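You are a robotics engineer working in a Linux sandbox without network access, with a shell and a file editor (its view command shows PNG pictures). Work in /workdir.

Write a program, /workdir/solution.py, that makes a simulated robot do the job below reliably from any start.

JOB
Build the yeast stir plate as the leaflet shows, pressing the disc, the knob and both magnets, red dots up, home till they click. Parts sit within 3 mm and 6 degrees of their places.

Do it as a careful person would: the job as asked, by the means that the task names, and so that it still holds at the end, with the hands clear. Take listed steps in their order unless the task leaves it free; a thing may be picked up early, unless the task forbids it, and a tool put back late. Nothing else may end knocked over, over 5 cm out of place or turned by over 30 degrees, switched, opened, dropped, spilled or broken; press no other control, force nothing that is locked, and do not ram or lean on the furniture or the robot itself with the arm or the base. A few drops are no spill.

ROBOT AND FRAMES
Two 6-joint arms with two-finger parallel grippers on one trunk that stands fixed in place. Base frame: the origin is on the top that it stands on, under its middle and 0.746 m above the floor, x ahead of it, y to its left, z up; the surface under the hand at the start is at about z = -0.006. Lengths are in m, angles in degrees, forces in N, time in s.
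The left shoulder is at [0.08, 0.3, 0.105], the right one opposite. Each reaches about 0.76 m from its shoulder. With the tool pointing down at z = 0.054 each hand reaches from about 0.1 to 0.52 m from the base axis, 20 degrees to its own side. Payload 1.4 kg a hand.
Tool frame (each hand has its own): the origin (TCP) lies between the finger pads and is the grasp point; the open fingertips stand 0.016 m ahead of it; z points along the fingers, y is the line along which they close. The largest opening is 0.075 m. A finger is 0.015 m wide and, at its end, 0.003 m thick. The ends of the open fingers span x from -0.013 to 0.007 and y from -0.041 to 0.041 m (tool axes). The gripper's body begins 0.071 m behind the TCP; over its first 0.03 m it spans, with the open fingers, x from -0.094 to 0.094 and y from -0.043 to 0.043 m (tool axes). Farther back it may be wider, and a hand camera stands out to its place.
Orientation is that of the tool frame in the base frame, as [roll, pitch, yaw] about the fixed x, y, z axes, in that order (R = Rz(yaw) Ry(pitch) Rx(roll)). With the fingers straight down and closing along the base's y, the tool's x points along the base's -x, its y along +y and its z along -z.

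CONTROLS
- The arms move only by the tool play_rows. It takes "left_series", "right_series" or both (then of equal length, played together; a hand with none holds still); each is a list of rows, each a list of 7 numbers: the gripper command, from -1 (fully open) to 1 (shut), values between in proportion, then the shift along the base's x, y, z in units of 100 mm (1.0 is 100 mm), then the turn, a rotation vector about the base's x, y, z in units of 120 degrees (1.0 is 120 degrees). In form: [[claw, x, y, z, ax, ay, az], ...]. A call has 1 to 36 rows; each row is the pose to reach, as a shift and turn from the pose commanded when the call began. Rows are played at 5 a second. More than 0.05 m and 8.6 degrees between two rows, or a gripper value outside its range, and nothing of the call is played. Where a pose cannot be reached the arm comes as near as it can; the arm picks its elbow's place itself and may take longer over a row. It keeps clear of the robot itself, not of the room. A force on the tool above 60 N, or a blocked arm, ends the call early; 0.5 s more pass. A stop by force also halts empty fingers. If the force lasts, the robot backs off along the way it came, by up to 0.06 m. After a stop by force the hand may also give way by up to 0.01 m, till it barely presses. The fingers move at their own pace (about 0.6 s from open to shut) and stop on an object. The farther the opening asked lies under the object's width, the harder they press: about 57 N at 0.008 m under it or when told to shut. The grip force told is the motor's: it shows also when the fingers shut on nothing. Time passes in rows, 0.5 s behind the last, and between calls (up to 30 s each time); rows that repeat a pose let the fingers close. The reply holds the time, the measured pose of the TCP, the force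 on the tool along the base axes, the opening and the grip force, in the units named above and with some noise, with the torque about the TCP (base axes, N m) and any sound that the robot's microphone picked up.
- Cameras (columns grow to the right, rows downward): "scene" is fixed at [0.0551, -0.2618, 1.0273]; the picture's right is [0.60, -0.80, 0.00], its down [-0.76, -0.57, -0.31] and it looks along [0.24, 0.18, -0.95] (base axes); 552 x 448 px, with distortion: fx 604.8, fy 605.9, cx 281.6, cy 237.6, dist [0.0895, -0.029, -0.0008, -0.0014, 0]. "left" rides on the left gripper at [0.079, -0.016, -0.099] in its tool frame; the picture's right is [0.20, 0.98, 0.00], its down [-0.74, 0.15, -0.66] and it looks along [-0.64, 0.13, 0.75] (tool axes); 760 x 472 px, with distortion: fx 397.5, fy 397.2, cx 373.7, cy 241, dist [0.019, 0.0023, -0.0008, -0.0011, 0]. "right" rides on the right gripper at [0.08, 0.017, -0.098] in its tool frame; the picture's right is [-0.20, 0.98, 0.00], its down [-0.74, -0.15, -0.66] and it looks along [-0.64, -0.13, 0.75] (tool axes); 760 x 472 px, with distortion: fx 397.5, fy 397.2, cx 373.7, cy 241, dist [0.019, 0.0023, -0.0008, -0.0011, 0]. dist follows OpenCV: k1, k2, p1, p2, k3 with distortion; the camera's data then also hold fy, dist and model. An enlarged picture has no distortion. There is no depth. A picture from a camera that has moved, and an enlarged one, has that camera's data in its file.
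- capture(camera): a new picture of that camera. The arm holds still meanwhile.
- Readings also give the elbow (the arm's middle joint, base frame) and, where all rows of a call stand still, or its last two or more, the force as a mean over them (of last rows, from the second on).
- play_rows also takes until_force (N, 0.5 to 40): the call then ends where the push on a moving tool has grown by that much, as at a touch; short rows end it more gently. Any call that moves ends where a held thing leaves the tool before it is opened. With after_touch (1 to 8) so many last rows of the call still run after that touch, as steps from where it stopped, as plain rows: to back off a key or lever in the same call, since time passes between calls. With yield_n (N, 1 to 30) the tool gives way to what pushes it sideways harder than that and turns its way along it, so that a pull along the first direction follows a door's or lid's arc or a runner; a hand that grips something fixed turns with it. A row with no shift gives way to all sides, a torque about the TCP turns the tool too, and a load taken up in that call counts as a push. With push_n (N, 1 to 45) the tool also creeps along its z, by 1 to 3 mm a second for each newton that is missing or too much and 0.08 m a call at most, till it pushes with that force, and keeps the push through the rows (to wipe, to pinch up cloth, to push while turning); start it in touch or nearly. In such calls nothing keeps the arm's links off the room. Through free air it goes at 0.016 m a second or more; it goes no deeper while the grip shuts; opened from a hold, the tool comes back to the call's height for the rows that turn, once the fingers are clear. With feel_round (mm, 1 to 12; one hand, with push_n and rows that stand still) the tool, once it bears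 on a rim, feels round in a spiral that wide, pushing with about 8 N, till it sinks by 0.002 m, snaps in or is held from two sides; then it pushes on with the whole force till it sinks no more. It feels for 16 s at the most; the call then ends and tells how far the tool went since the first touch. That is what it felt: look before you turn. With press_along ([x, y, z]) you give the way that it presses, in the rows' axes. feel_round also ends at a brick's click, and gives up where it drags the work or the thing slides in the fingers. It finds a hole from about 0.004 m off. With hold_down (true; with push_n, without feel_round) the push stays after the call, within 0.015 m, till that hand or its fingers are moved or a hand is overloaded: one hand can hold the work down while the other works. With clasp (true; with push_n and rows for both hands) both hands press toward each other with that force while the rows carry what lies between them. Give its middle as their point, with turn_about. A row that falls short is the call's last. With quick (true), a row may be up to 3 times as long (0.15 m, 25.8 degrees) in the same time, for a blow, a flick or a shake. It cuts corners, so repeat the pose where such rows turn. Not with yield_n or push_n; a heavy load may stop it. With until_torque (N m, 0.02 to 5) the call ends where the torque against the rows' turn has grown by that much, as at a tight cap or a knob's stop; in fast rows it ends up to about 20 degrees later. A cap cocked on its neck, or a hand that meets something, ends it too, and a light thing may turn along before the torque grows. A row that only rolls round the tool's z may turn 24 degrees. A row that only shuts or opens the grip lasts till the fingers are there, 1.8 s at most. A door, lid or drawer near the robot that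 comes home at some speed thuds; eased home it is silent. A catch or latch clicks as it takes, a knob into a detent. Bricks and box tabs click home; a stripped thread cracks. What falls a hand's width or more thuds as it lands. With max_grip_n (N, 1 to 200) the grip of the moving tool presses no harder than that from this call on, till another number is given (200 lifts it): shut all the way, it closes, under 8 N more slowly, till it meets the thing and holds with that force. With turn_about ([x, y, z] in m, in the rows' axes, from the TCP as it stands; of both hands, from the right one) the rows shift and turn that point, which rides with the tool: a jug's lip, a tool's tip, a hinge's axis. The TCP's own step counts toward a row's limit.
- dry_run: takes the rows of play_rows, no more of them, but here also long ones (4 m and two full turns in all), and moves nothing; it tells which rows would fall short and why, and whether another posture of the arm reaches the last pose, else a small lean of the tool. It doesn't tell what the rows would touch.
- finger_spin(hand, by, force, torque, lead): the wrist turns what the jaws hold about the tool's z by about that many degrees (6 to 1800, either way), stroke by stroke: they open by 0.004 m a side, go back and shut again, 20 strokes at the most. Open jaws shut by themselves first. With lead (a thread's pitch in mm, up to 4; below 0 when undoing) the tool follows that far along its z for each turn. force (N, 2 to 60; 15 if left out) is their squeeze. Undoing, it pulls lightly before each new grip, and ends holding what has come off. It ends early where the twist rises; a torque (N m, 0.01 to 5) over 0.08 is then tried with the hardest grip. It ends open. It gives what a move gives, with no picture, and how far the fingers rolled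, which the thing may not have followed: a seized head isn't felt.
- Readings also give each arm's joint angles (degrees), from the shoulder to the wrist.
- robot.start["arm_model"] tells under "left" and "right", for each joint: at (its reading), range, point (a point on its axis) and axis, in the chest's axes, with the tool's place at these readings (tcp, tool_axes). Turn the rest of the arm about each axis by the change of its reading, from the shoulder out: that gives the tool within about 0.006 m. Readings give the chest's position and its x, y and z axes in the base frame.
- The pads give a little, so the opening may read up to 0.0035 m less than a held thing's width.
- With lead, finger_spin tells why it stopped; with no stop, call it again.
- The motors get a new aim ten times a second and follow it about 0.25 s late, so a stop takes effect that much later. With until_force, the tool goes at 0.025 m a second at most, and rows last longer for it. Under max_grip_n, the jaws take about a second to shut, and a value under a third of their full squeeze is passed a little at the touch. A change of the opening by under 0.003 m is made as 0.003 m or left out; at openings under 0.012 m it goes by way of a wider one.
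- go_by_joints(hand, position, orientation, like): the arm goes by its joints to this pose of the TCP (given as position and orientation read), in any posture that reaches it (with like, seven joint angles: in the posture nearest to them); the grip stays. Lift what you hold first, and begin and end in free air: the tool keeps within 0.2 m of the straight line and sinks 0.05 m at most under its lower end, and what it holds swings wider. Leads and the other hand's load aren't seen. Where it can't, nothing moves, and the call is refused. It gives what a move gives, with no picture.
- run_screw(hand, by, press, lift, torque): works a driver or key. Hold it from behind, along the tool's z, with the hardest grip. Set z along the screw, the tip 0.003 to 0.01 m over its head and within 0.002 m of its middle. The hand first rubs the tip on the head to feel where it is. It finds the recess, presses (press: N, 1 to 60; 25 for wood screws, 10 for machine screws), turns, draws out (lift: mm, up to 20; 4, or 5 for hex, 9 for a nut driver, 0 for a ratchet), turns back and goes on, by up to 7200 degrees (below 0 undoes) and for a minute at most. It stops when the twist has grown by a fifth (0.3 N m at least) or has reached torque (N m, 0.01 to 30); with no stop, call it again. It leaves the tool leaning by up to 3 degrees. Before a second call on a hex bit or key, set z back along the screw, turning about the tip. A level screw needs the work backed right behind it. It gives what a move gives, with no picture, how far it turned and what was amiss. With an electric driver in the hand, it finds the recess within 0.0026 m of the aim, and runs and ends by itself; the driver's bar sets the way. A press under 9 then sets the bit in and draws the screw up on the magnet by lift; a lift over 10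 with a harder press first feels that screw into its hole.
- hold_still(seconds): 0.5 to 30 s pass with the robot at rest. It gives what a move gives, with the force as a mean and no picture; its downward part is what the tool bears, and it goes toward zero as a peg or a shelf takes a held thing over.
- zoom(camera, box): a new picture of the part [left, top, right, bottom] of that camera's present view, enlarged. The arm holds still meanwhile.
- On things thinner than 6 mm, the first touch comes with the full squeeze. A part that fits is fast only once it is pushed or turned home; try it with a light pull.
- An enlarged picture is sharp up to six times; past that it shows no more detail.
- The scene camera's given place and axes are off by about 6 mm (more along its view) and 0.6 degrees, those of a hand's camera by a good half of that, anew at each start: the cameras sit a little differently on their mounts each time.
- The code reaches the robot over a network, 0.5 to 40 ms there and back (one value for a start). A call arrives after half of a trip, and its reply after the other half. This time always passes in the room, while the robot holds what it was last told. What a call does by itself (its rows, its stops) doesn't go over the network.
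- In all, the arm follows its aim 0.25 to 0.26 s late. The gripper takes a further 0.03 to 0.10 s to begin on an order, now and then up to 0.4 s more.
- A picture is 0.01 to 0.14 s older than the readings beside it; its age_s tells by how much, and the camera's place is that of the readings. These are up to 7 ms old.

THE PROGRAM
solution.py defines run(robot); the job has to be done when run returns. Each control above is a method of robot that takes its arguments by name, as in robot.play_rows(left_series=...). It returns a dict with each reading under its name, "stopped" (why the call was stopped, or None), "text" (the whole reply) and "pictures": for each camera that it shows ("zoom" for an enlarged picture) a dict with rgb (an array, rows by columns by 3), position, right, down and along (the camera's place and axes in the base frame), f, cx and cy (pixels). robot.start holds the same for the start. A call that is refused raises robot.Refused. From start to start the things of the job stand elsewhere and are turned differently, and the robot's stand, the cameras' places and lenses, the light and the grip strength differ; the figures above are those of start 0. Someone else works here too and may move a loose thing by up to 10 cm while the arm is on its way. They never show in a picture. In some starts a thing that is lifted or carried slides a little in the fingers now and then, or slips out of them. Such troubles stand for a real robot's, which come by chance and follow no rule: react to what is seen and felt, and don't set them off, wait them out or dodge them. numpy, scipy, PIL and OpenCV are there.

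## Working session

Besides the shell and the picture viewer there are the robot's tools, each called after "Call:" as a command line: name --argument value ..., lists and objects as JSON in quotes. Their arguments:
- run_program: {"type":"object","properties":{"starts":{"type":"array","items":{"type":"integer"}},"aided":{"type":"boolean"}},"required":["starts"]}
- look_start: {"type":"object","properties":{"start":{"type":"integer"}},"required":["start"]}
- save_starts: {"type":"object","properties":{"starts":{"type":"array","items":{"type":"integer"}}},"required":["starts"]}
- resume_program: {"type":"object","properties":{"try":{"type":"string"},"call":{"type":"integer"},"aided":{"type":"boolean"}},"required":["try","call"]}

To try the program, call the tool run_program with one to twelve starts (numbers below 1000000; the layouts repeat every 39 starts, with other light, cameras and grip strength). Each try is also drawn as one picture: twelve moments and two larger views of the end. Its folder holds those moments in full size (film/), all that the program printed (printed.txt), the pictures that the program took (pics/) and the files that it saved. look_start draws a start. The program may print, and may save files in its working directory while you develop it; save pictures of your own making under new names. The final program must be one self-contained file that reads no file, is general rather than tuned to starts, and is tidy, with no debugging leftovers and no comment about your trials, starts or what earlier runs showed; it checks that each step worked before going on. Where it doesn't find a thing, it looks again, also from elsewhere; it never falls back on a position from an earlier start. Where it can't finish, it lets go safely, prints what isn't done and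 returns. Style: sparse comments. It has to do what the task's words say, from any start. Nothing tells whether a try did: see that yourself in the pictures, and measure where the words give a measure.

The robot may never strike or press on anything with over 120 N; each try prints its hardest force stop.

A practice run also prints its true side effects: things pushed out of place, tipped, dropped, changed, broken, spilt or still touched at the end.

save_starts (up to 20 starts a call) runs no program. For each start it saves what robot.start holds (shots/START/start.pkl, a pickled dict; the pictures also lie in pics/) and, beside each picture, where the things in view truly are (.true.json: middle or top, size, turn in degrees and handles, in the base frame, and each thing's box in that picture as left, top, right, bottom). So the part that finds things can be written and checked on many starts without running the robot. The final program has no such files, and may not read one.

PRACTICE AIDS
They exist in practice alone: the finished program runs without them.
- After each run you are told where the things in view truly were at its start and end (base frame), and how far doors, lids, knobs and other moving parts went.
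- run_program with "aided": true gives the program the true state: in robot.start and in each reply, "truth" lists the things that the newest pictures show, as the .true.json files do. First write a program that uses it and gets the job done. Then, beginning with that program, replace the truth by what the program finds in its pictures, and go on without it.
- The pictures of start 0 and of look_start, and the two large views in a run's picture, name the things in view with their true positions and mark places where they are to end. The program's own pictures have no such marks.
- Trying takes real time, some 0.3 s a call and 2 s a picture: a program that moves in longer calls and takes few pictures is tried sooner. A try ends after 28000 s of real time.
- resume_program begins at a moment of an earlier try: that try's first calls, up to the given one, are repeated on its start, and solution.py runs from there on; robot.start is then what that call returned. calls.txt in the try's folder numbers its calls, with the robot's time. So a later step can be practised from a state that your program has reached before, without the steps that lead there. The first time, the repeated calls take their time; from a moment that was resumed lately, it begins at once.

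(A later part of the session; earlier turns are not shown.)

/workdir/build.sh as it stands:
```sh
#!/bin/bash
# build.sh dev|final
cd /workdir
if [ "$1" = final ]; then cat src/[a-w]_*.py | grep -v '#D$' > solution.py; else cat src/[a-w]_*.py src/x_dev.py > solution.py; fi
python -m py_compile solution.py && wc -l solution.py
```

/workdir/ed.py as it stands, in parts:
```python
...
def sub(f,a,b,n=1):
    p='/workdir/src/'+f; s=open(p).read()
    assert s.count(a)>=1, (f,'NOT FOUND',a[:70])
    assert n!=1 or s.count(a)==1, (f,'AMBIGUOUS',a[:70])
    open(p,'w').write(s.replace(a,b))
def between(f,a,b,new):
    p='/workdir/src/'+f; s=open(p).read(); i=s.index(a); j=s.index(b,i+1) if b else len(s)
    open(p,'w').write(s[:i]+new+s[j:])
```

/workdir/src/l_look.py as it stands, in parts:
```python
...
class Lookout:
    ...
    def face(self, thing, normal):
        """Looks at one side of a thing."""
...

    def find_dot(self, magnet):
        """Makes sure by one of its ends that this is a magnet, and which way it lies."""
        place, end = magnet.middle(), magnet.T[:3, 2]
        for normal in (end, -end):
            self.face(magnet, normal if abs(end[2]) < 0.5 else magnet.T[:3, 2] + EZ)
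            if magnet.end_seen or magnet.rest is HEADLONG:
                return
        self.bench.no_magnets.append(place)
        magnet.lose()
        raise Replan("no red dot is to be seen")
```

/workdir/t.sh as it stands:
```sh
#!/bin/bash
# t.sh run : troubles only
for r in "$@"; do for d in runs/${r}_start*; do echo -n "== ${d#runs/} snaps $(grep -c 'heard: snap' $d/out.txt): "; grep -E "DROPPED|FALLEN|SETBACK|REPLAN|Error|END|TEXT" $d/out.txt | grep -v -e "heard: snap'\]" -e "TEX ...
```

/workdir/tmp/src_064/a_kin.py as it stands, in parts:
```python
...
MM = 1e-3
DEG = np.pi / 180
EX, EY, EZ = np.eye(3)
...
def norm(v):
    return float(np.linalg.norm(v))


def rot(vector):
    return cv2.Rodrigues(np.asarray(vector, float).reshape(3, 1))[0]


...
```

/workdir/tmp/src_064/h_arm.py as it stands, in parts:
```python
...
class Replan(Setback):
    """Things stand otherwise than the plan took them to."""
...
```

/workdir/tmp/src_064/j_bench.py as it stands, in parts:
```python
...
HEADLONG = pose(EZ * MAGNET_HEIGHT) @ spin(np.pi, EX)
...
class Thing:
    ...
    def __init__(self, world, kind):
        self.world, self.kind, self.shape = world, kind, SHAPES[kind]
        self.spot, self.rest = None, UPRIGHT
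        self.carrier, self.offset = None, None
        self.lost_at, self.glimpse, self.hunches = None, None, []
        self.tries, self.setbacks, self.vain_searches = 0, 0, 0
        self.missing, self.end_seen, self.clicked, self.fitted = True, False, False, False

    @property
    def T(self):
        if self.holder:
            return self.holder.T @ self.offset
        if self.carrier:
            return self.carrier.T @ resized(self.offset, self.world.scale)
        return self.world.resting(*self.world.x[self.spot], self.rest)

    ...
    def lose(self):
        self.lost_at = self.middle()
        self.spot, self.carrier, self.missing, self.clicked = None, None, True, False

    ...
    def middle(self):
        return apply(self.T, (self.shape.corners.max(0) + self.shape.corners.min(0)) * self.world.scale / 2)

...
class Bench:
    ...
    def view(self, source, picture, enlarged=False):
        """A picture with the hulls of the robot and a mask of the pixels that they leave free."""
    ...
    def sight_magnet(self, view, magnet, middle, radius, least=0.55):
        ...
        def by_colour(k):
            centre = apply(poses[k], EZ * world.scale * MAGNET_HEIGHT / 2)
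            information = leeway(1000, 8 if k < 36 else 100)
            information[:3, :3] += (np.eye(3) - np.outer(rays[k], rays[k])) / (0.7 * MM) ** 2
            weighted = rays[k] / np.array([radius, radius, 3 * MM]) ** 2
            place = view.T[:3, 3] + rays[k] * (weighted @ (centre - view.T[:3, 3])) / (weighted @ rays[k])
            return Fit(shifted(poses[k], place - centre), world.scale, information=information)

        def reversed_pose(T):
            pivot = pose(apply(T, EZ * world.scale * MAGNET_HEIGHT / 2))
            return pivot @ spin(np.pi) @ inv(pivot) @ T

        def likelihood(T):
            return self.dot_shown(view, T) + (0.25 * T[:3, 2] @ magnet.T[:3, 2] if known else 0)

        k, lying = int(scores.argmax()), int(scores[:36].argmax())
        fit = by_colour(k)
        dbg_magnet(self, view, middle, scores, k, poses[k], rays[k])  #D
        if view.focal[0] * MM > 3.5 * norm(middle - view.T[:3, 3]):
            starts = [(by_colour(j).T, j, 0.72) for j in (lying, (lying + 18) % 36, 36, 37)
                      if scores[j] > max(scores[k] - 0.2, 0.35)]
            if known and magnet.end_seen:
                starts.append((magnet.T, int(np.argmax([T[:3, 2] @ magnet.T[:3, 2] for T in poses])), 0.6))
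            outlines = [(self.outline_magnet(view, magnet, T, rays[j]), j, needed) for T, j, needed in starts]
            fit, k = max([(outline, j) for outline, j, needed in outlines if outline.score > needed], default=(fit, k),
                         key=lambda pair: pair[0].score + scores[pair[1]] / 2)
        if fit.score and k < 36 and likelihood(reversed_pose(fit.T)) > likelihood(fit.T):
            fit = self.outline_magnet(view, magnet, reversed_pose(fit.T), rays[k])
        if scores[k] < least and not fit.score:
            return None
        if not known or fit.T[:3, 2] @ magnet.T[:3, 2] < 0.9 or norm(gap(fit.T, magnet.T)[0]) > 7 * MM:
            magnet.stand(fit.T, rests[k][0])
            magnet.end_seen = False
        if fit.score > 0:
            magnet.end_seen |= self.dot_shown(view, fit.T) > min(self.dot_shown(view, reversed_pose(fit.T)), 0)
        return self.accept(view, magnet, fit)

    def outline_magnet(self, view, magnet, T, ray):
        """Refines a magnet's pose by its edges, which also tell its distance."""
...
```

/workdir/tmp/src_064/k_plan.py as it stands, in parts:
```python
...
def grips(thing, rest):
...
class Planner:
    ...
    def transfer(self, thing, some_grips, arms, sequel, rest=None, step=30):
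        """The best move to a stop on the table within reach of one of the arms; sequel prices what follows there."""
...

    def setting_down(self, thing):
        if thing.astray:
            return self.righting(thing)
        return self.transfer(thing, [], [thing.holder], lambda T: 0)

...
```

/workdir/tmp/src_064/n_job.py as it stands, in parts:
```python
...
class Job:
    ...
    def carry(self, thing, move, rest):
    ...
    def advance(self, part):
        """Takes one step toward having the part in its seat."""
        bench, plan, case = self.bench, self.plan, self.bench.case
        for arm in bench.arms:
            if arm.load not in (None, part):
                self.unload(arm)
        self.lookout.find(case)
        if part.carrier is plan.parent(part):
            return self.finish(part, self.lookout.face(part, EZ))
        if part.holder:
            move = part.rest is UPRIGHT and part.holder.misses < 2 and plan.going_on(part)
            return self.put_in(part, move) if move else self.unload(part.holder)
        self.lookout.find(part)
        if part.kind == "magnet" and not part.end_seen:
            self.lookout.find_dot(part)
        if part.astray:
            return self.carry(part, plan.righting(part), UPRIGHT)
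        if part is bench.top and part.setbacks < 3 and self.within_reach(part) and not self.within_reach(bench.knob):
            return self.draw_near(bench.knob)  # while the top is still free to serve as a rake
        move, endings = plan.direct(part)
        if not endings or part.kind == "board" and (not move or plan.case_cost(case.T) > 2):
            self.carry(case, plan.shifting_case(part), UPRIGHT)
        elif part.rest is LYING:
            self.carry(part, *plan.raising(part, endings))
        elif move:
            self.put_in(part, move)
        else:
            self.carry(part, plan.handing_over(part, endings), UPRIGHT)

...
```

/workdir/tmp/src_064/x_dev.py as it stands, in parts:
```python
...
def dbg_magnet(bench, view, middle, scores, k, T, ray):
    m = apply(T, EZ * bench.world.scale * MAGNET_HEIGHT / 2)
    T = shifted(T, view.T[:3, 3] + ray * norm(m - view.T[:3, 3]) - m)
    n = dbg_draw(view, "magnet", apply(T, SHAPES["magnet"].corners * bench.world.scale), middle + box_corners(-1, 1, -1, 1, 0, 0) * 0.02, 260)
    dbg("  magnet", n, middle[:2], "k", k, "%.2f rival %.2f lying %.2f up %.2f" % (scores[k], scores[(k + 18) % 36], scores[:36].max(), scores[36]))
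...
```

View /workdir/tmp/m.jpg

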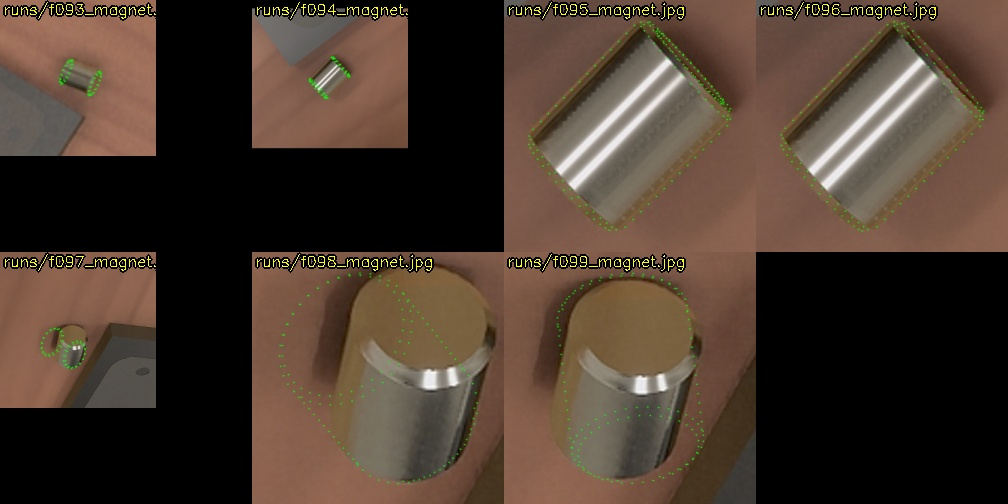

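```bash
cd /workdir && cat > tmp/e1.py <<'E'
from ed import *
between('j_bench.py','''        k, lying = int(scores.argmax()), int(scores[:36].argmax())''','''        if fit.score and k < 36 and likelihood''','''        def best_outline(ways, worse, *starts):
            starts += tuple((by_colour(j).T, j, 0.72) for j in ways if scores[j] > max(scores.max() - worse, 0.35))
            outlines = [(self.outline_magnet(view, magnet, T, rays[j]), j, needed) for T, j, needed in starts]
            return max([(outline, j) for outline, j, needed in outlines if outline.score > needed], default=None,
                       key=lambda pair: pair[0].score + scores[pair[1]] / 2)

        k, lying = int(scores.argmax()), int(scores[:36].argmax())
        fit = by_colour(k)
        dbg_magnet(self, view, middle, scores, k, poses[k], rays[k])  #D
        if view.focal[0] * MM > 3.5 * norm(middle - view.T[:3, 3]):
            as_before = [(magnet.T, int(np.argmax([T[:3, 2] @ magnet.T[:3, 2] for T in poses])),
                          0.6 if magnet.end_seen else 0.72)] if known else []
            fit, k = best_outline((lying, (lying + 18) % 36, 36, 37), 0.2, *as_before) \\
                or best_outline(range(0, 36, 2), 0.3) or (fit, k)
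''')
sub('j_bench.py','''            magnet.end_seen = False
        if fit.score > 0:
''','''            magnet.outlined = magnet.end_seen = False
        if fit.score > 0:
            magnet.outlined = True
''')
sub('j_bench.py','''        self.missing, self.end_seen, self.clicked, self.fitted = True, False, False, False
''','''        self.missing, self.outlined, self.end_seen, self.clicked, self.fitted = True, False, False, False, False
''')
between('l_look.py','    def find_dot(self, magnet):',None,'''    def find_dot(self, magnet):
        """Makes sure that this is a magnet; returns whether one of its ends shows which way it lies."""
        place, end = magnet.middle(), magnet.T[:3, 2]
        for aside in (0, 180, 40, 220, -40, 140):
            if aside in (0, 180) or magnet.outlined:
                self.face(magnet, rot(EZ * aside * DEG) @ end if abs(end[2]) < 0.5 else magnet.T[:3, 2] + EZ)
            if magnet.end_seen or magnet.rest is HEADLONG:
                return True
        if magnet.outlined:
            return False
        self.bench.no_magnets.append(place)
        magnet.lose()
        raise Replan("no red dot is to be seen")
''')
sub('n_job.py','''        if part.kind == "magnet" and not part.end_seen:
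            self.lookout.find_dot(part)
''','''        if part.kind == "magnet" and not part.end_seen and not self.lookout.find_dot(part):
            return self.carry(part, plan.moving_aside(part), part.rest)
''')
sub('k_plan.py','''    def setting_down(self, thing):''','''    def moving_aside(self, part):
        return self.transfer(part, grips(part, part.rest), self.bench.arms,
                             lambda T: 0 if norm(T[:3, 3] - part.middle()) > 60 * MM else np.inf)

    def setting_down(self, thing):''')
E
./py.sh tmp/e1.py; ./build.sh dev; grep -n "end_seen" src/*.py | cut -c1-150
```

```text
2983 solution.py
src/j_bench.py:38:        self.missing, self.outlined, self.end_seen, self.clicked, self.fitted = True, False, False, False, False
src/j_bench.py:288:            scores += [(0.06 if magnet.end_seen else 0.03) * T[:3, 2] @ magnet.T[:3, 2] for T in poses]
src/j_bench.py:316:                          0.6 if magnet.end_seen else 0.72)] if known else []
src/j_bench.py:325:            magnet.outlined = magnet.end_seen = False
src/j_bench.py:328:            magnet.end_seen |= self.dot_shown(view, fit.T) > min(self.dot_shown(view, reversed_pose(fit.T)), 0)
src/l_look.py:150:        doubtful = thing.kind == "magnet" and not thing.end_seen
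src/l_look.py:174:            if magnet.end_seen or magnet.rest is HEADLONG:
src/n_job.py:92:        if part.kind == "magnet" and not part.end_seen and not self.lookout.find_dot(part):
```

Call:
run_program --starts '[1016,1055,1094,1027,1028,1029,1030,1031,1033,1034,1035,1036]' --aided true

```text
start 1016: the program ran to its end; ended at 578 s after 517 calls; force stops 0; side effects: none; picture: runs/066_start1016/film.png
truly, at the start (base frame, m): stir plate case middle [0.228, -0.035, 0.018], turned 138.0 degrees; speed board middle [0.409, 0.071, 0.017], turned -87.0 degrees; fan middle [0.427, -0.13, 0.005], turned 1.0 degrees; stir plate top middle [0.197, -0.263, 0.004], turned -174.0 degrees; magnet disc middle [0.183, 0.168, 0.0], turned 77.0 degrees; magnet middle [0.115, 0.2, 0.0], turned -170.0 degrees; magnet middle [0.312, 0.22, 0.0], turned -87.0 degrees; speed knob middle [0.399, -0.285, 0.003], turned 144.0 degrees; slotted block middle [0.409, 0.071, 0.002], turned -87.0 degrees; leaflet middle [0.64, 0.009, 0.122], turned -90.0 degrees
truly, at the end (base frame, m): stir plate case middle [0.228, -0.036, 0.018], turned 138.0 degrees; stir plate top middle [0.212, -0.053, 0.045], turned 48.0 degrees; speed knob middle [0.271, 0.011, 0.032], turned -102.0 degrees; slotted block middle [0.409, 0.071, 0.002], turned -87.0 degrees
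The stir plate is built.

start 1055: the program ran to its end; ended at 669 s after 598 calls; force stops 0; side effects: none; picture: runs/066_start1055/film.png
truly, at the start (base frame, m): stir plate case middle [0.228, -0.035, 0.018], turned 138.0 degrees; speed board middle [0.409, 0.071, 0.017], turned -87.0 degrees; fan middle [0.427, -0.13, 0.005], turned 1.0 degrees; stir plate top middle [0.197, -0.263, 0.004], turned -174.0 degrees; magnet disc middle [0.183, 0.168, 0.0], turned 77.0 degrees; magnet middle [0.115, 0.2, 0.0], turned -170.0 degrees; magnet middle [0.312, 0.22, 0.0], turned -87.0 degrees; speed knob middle [0.399, -0.285, 0.003], turned 144.0 degrees; slotted block middle [0.409, 0.071, 0.002], turned -87.0 degrees; leaflet middle [0.64, 0.009, 0.122], turned -90.0 degrees
truly, at the end (base frame, m): stir plate case middle [0.228, -0.036, 0.018], turned 138.0 degrees; stir plate top middle [0.212, -0.054, 0.045], turned 47.0 degrees; magnet middle [0.223, -0.062, 0.034], turned 150.0 degrees; speed knob middle [0.271, 0.011, 0.032], turned -100.0 degrees; slotted block middle [0.41, 0.071, 0.002], turned -86.0 degrees
The stir plate is built.

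start 1094: the program ran to its end; ended at 766 s after 722 calls; force stops 0; side effects: none; picture: runs/066_start1094/film.png
truly, at the start (base frame, m): stir plate case middle [0.228, -0.035, 0.018], turned 138.0 degrees; speed board middle [0.409, 0.071, 0.017], turned -87.0 degrees; fan middle [0.427, -0.13, 0.005], turned 1.0 degrees; stir plate top middle [0.197, -0.263, 0.004], turned -174.0 degrees; magnet disc middle [0.183, 0.168, 0.0], turned 77.0 degrees; magnet middle [0.115, 0.2, 0.0], turned -170.0 degrees; magnet middle [0.312, 0.22, 0.0], turned -87.0 degrees; speed knob middle [0.399, -0.285, 0.003], turned 144.0 degrees; slotted block middle [0.409, 0.071, 0.002], turned -87.0 degrees; leaflet middle [0.64, 0.009, 0.122], turned -90.0 degrees
truly, at the end (base frame, m): stir plate case middle [0.228, -0.036, 0.018], turned 138.0 degrees; stir plate top middle [0.213, -0.053, 0.045], turned 48.0 degrees; speed knob middle [0.271, 0.011, 0.032], turned -103.0 degrees; slotted block middle [0.41, 0.071, 0.002], turned -87.0 degrees
The stir plate is built.

start 1027: the program ran to its end; ended at 703 s after 609 calls; force stops 0; side effects: none; picture: runs/066_start1027/film.png
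truly, at the start (base frame, m): stir plate case middle [0.421, -0.159, 0.021], turned 108.0 degrees; speed board middle [0.33, -0.011, 0.02], turned -3.0 degrees; fan middle [0.132, -0.063, 0.008], turned 18.0 degrees; stir plate top middle [0.705, -0.027, 0.006], turned 137.0 degrees; magnet disc middle [0.248, -0.193, 0.003], turned 142.0 degrees; magnet middle [0.238, 0.127, 0.002], turned 70.0 degrees; magnet middle [0.42, 0.049, 0.002], turned 117.0 degrees; speed knob middle [0.521, -0.036, 0.006], turned 100.0 degrees; leaflet middle [0.59, 0.277, 0.134], turned -7.0 degrees; slotted block middle [0.33, -0.011, 0.004], turned -3.0 degrees
truly, at the end (base frame, m): stir plate case middle [0.422, -0.159, 0.021], turned 108.0 degrees; speed board middle [0.357, -0.18, 0.02], turned 108.0 degrees; fan middle [0.4, -0.166, 0.017], turned 18.0 degrees; stir plate top middle [0.399, -0.166, 0.048], turned -162.0 degrees; magnet disc middle [0.4, -0.166, 0.029], turned 107.0 degrees; magnet middle [0.396, -0.153, 0.036], turned 169.0 degrees; speed knob middle [0.482, -0.139, 0.035], turned 131.0 degrees; slotted block middle [0.33, -0.012, 0.004], turned -3.0 degrees; leaflet middle [0.589, 0.277, 0.134], turned -7.0 degrees
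The stir plate is built.

start 1028: the program ran to its end; ended at 657 s after 628 calls; force stops 0; side effects: none; picture: runs/066_start1028/film.png
truly, at the start (base frame, m): stir plate case middle [0.169, -0.1, 0.019], turned -74.0 degrees; speed board middle [0.366, -0.083, 0.018], turned -117.0 degrees; fan middle [0.157, 0.057, 0.006], turned -149.0 degrees; stir plate top middle [0.242, -0.333, 0.004], turned -12.0 degrees; magnet disc middle [0.369, 0.082, 0.0], turned -70.0 degrees; magnet middle [0.457, -0.042, 0.0], turned 95.0 degrees; magnet middle [0.277, 0.135, 0.0], turned -15.0 degrees; leaflet middle [0.577, -0.25, 0.131], turned -110.0 degrees; slotted block middle [0.366, -0.083, 0.002], turned -117.0 degrees; dried wort tub middle [0.797, 0.409, 0.065], turned -104.0 degrees
truly, at the end (base frame, m): stir plate case middle [0.169, -0.1, 0.019], turned -75.0 degrees; stir plate top middle [0.193, -0.093, 0.047], turned -164.0 degrees; speed knob middle [0.106, -0.117, 0.033], turned -6.0 degrees; slotted block middle [0.366, -0.083, 0.002], turned -117.0 degrees; leaflet middle [0.577, -0.25, 0.131], turned -110.0 degrees
The stir plate is built.

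start 1029: the program ran to its end; ended at 581 s after 529 calls; force stops 0; side effects: none; picture: runs/066_start1029/film.png
truly, at the start (base frame, m): stir plate case middle [0.16, -0.021, 0.023], turned 153.0 degrees; speed board middle [0.353, 0.043, 0.021], turned -109.0 degrees; fan middle [0.417, -0.071, 0.009], turned 165.0 degrees; stir plate top middle [0.252, -0.263, 0.007], turned 127.0 degrees; magnet disc middle [0.251, 0.187, 0.003], turned -17.0 degrees; magnet middle [0.215, 0.121, 0.003], turned 120.0 degrees; magnet middle [0.342, -0.048, 0.003], turned -82.0 degrees; speed knob middle [0.461, -0.328, 0.007], turned 72.0 degrees; slotted block middle [0.353, 0.043, 0.005], turned -109.0 degrees; leaflet middle [0.585, -0.083, 0.123], turned -90.0 degrees; dried wort tub middle [0.73, 0.543, 0.068], turned -98.0 degrees
truly, at the end (base frame, m): stir plate case middle [0.16, -0.021, 0.023], turned 153.0 degrees; speed board middle [0.126, -0.086, 0.021], turned 153.0 degrees; fan middle [0.148, -0.044, 0.019], turned 153.0 degrees; stir plate top middle [0.148, -0.044, 0.052], turned -27.0 degrees; magnet middle [0.161, -0.05, 0.04], turned 155.0 degrees; speed knob middle [0.191, 0.04, 0.038], turned -156.0 degrees; slotted block middle [0.352, 0.043, 0.005], turned -109.0 degrees
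The stir plate is built.

start 1030: the program ran to its end; ended at 608 s after 569 calls; force stops 0; side effects: none; picture: runs/066_start1030/film.png
truly, at the start (base frame, m): stir plate case middle [0.255, -0.137, 0.017], turned -57.0 degrees; speed board middle [0.465, -0.059, 0.016], turned -81.0 degrees; fan middle [0.389, 0.1, 0.004], turned 172.0 degrees; stir plate top middle [0.262, -0.349, 0.002], turned 42.0 degrees; magnet disc middle [0.261, 0.096, -0.002], turned 138.0 degrees; magnet middle [0.418, -0.074, -0.002], turned -8.0 degrees; magnet middle [0.372, 0.017, -0.002], turned 3.0 degrees; speed knob middle [0.514, -0.401, 0.001], turned 111.0 degrees; slotted block middle [0.465, -0.059, 0.0], turned -81.0 degrees; leaflet middle [0.64, -0.047, 0.116], turned -83.0 degrees
truly, at the end (base frame, m): stir plate case middle [0.255, -0.137, 0.017], turned -58.0 degrees; speed board middle [0.318, -0.098, 0.016], turned 123.0 degrees; stir plate top middle [0.277, -0.123, 0.047], turned -58.0 degrees; magnet middle [0.269, -0.11, 0.035], turned -148.0 degrees; magnet middle [0.285, -0.135, 0.035], turned 46.0 degrees; speed knob middle [0.196, -0.174, 0.033], turned 145.0 degrees
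The stir plate is built.

start 1031: the program ran to its end; ended at 645 s after 584 calls; force stops 0; side effects: none; picture: runs/066_start1031/film.png
truly, at the start (base frame, m): stir plate case middle [0.33, -0.138, 0.023], turned 126.0 degrees; speed board middle [0.402, 0.06, 0.021], turned -73.0 degrees; fan middle [0.124, -0.006, 0.008], turned -9.0 degrees; stir plate top middle [0.355, -0.346, 0.007], turned -178.0 degrees; magnet disc middle [0.359, 0.155, 0.002], turned 6.0 degrees; magnet middle [0.09, 0.165, 0.002], turned -56.0 degrees; magnet middle [0.349, 0.231, 0.002], turned -110.0 degrees; speed knob middle [0.534, -0.289, 0.006], turned 105.0 degrees; slotted block middle [0.402, 0.06, 0.004], turned -73.0 degrees; leaflet middle [0.598, -0.013, 0.126], turned -79.0 degrees; dried wort tub middle [0.594, 0.618, 0.076], turned -82.0 degrees
truly, at the end (base frame, m): stir plate case middle [0.33, -0.138, 0.023], turned 126.0 degrees; speed board middle [0.268, -0.183, 0.022], turned -55.0 degrees; stir plate top middle [0.309, -0.153, 0.054], turned -54.0 degrees; magnet disc middle [0.309, -0.153, 0.032], turned -54.0 degrees; magnet middle [0.3, -0.14, 0.041], turned -174.0 degrees; speed knob middle [0.388, -0.096, 0.039], turned -94.0 degrees; slotted block middle [0.402, 0.06, 0.004], turned -73.0 degrees
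The stir plate is built.

start 1033: the program ran to its end; ended at 542 s after 518 calls; force stops 0; side effects: none; picture: runs/066_start1033/film.png
truly, at the start (base frame, m): stir plate case middle [0.285, -0.205, 0.019], turned -74.0 degrees; speed board middle [0.285, -0.035, 0.018], turned -39.0 degrees; fan middle [0.181, -0.066, 0.006], turned -175.0 degrees; stir plate top middle [0.378, -0.397, 0.005], turned -178.0 degrees; magnet disc middle [0.131, 0.106, 0.001], turned 84.0 degrees; magnet middle [0.391, 0.009, 0.001], turned 156.0 degrees; magnet middle [0.291, 0.22, 0.001], turned 10.0 degrees; speed knob middle [0.464, -0.272, 0.004], turned -94.0 degrees; leaflet middle [0.586, -0.087, 0.127], turned -70.0 degrees; slotted block middle [0.285, -0.035, 0.003], turned -39.0 degrees; dried wort tub middle [0.552, 0.667, 0.071], turned -80.0 degrees
truly, at the end (base frame, m): stir plate case middle [0.285, -0.205, 0.019], turned -74.0 degrees; speed board middle [0.351, -0.184, 0.018], turned 106.0 degrees; fan middle [0.308, -0.198, 0.016], turned 106.0 degrees; stir plate top middle [0.308, -0.198, 0.047], turned 107.0 degrees; magnet middle [0.304, -0.185, 0.035], turned 123.0 degrees; speed knob middle [0.224, -0.223, 0.033], turned 117.0 degrees; slotted block middle [0.285, -0.035, 0.003], turned -39.0 degrees
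The stir plate is built.

start 1034: the program ran to its end; ended at 551 s after 537 calls; force stops 0; side effects: none; picture: runs/066_start1034/film.png
truly, at the start (base frame, m): stir plate case middle [0.235, -0.156, 0.022], turned -82.0 degrees; speed board middle [0.285, 0.028, 0.021], turned -52.0 degrees; fan middle [0.132, 0.113, 0.009], turned -145.0 degrees; stir plate top middle [0.358, -0.415, 0.008], turned -153.0 degrees; magnet disc middle [0.289, 0.125, 0.004], turned -92.0 degrees; magnet middle [0.273, -0.284, 0.004], turned -37.0 degrees; magnet middle [0.237, 0.115, 0.004], turned 81.0 degrees; speed knob middle [0.442, -0.146, 0.007], turned -130.0 degrees; leaflet middle [0.612, -0.073, 0.136], turned -84.0 degrees; slotted block middle [0.285, 0.028, 0.006], turned -52.0 degrees; dried wort tub middle [0.573, 0.573, 0.072], turned -80.0 degrees
truly, at the end (base frame, m): stir plate case middle [0.204, -0.117, 0.022], turned -103.0 degrees; speed board middle [0.272, -0.133, 0.021], turned 78.0 degrees; fan middle [0.228, -0.123, 0.019], turned 167.0 degrees; stir plate top middle [0.228, -0.122, 0.05], turned -103.0 degrees; magnet disc middle [0.228, -0.123, 0.031], turned 78.0 degrees; magnet middle [0.231, -0.11, 0.038], turned 163.0 degrees; speed knob middle [0.141, -0.103, 0.037], turned 133.0 degrees; slotted block middle [0.284, 0.027, 0.006], turned -52.0 degrees
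The stir plate is built.

start 1035: the program ran to its end; ended at 726 s after 635 calls; force stops 0; side effects: none; picture: runs/066_start1035/film.png
truly, at the start (base frame, m): stir plate case middle [0.309, -0.168, 0.022], turned -49.0 degrees; speed board middle [0.301, 0.062, 0.021], turned -36.0 degrees; fan middle [0.113, -0.01, 0.008], turned 108.0 degrees; stir plate top middle [0.464, -0.34, 0.007], turned 83.0 degrees; magnet disc middle [0.192, 0.122, 0.003], turned 110.0 degrees; magnet middle [0.328, 0.149, 0.003], turned -167.0 degrees; magnet middle [0.397, -0.03, 0.003], turned 178.0 degrees; speed knob middle [0.657, -0.357, 0.006], turned 143.0 degrees; slotted block middle [0.301, 0.062, 0.005], turned -36.0 degrees; leaflet middle [0.61, -0.054, 0.137], turned -66.0 degrees
truly, at the end (base frame, m): stir plate case middle [0.309, -0.168, 0.022], turned -49.0 degrees; speed board middle [0.363, -0.122, 0.021], turned 131.0 degrees; fan middle [0.327, -0.152, 0.018], turned 131.0 degrees; stir plate top middle [0.327, -0.152, 0.05], turned -49.0 degrees; magnet disc middle [0.327, -0.152, 0.031], turned 131.0 degrees; speed knob middle [0.259, -0.211, 0.036], turned 26.0 degrees; slotted block middle [0.301, 0.062, 0.005], turned -36.0 degrees
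The stir plate is built.

start 1036: the program ran to its end; ended at 636 s after 587 calls; force stops 0; side effects: none; picture: runs/066_start1036/film.png
truly, at the start (base frame, m): stir plate case middle [0.321, -0.171, 0.021], turned -52.0 degrees; speed board middle [0.194, -0.013, 0.02], turned -52.0 degrees; fan middle [0.29, 0.176, 0.006], turned -154.0 degrees; stir plate top middle [0.425, -0.405, 0.005], turned -178.0 degrees; magnet middle [0.16, -0.183, 0.0], turned -85.0 degrees; magnet middle [0.191, -0.098, 0.0], turned 15.0 degrees; speed knob middle [0.194, -0.288, 0.004], turned -179.0 degrees; leaflet middle [0.567, -0.008, 0.122], turned -37.0 degrees; slotted block middle [0.194, -0.013, 0.002], turned -52.0 degrees
truly, at the end (base frame, m): stir plate case middle [0.321, -0.171, 0.021], turned -52.0 degrees; speed board middle [0.382, -0.124, 0.02], turned -52.0 degrees; fan middle [0.342, -0.155, 0.017], turned -142.0 degrees; stir plate top middle [0.342, -0.155, 0.052], turned -141.0 degrees; magnet disc middle [0.342, -0.155, 0.03], turned 128.0 degrees; speed knob middle [0.265, -0.216, 0.037], turned 125.0 degrees; slotted block middle [0.194, -0.013, 0.002], turned -52.0 degrees
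The stir plate is built.
```

```bash
cd /workdir && ./t.sh 066 | head -80; cp -r src tmp/src_066; ls
```

```text
== 066_start1016 snaps 4: 264 RP magnet ?;281 TEXT ["left OOR: row 11 (row 11: arm would meet robot's body; short by 0.004 m and 1.0;517 END cpu 54.017;
== 066_start1027 snaps 4: 609 END cpu 63.161;
== 066_start1028 snaps 4: 101 SB fan ?;628 END cpu 65.796;
== 066_start1029 snaps 4: 529 END cpu 52.391;
== 066_start1030 snaps 4: 569 END cpu 54.099;
== 066_start1031 snaps 4: 304 TEXT ["left OOR: row 4 (row 4: arm would meet robot's body; short by 0.008 m and 9.0 d;305 SB arm cannot go that way;318 TEXT ["left OOR: row 14 (row 14: arm would meet robot's body; short by 0.004 m and 0.0;323 TEXT ["left OOR: row 2 (row 2: arm would meet robot's body; short by 0.003 m and 0.0 d;327 TEXT ["left OOR: row 1 (row 1: arm would meet robot's body; short by 0.007 m and 0.0 d;327 SB arm cannot go that way;584 END cpu 56.211;
== 066_start1033 snaps 4: 518 END cpu 49.706;
== 066_start1034 snaps 4: 537 END cpu 51.302;
== 066_start1035 snaps 4: 422 SB top ?;635 END cpu 56.153;
== 066_start1036 snaps 4: 100 SB fan ?;322 TEXT ["right OOR: row 2 (row 2: arm would meet robot's body; short by 0.006 m and 0.0 ;322 SB arm cannot go that way;587 END cpu 64.489;
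== 066_start1055 snaps 4: 290 TEXT ["left OOR: row 11 (row 11: arm would meet robot's body; short by 0.007 m and 1.0;293 RP magnet ?;598 END cpu 54.619;
== 066_start1094 snaps 4: 334 RP magnet ?;351 TEXT ["left OOR: row 13 (row 13: arm would meet robot's body; short by 0.018 m and 0.0;352 SB arm cannot go that way;722 END cpu 60.412;
__pycache__
build.sh
dev.py
ds.py
ed.py
exp.sh
m.sh
mont.py
o.sh
pics
py.sh
r.sh
runs
s.sh
shots
solution.py
src
start0
t.sh
tmp
tr.py
```

```bash
cd /workdir && ./build.sh final && python tmp/lint.py; grep -n '.\{121,\}' solution.py; grep -n "dbg\|DBG" solution.py; wc -l solution.py; grep -n "open(\|pickle\|import " solution.py
```

```text
2853 solution.py
unused top ['run']
unused methods []
unused attrs set()
2853 solution.py
1:import copy
2:import itertools
3:import re
4:import time
5:from collections import namedtuple
6:from contextlib import suppress
7:from functools import partial
9:import cv2
10:import numpy as np
11:from scipy import ndimage, optimize
12:from scipy.spatial import ConvexHull
13:from scipy.spatial.distance import cdist
14:from scipy.spatial.transform import Rotation
```

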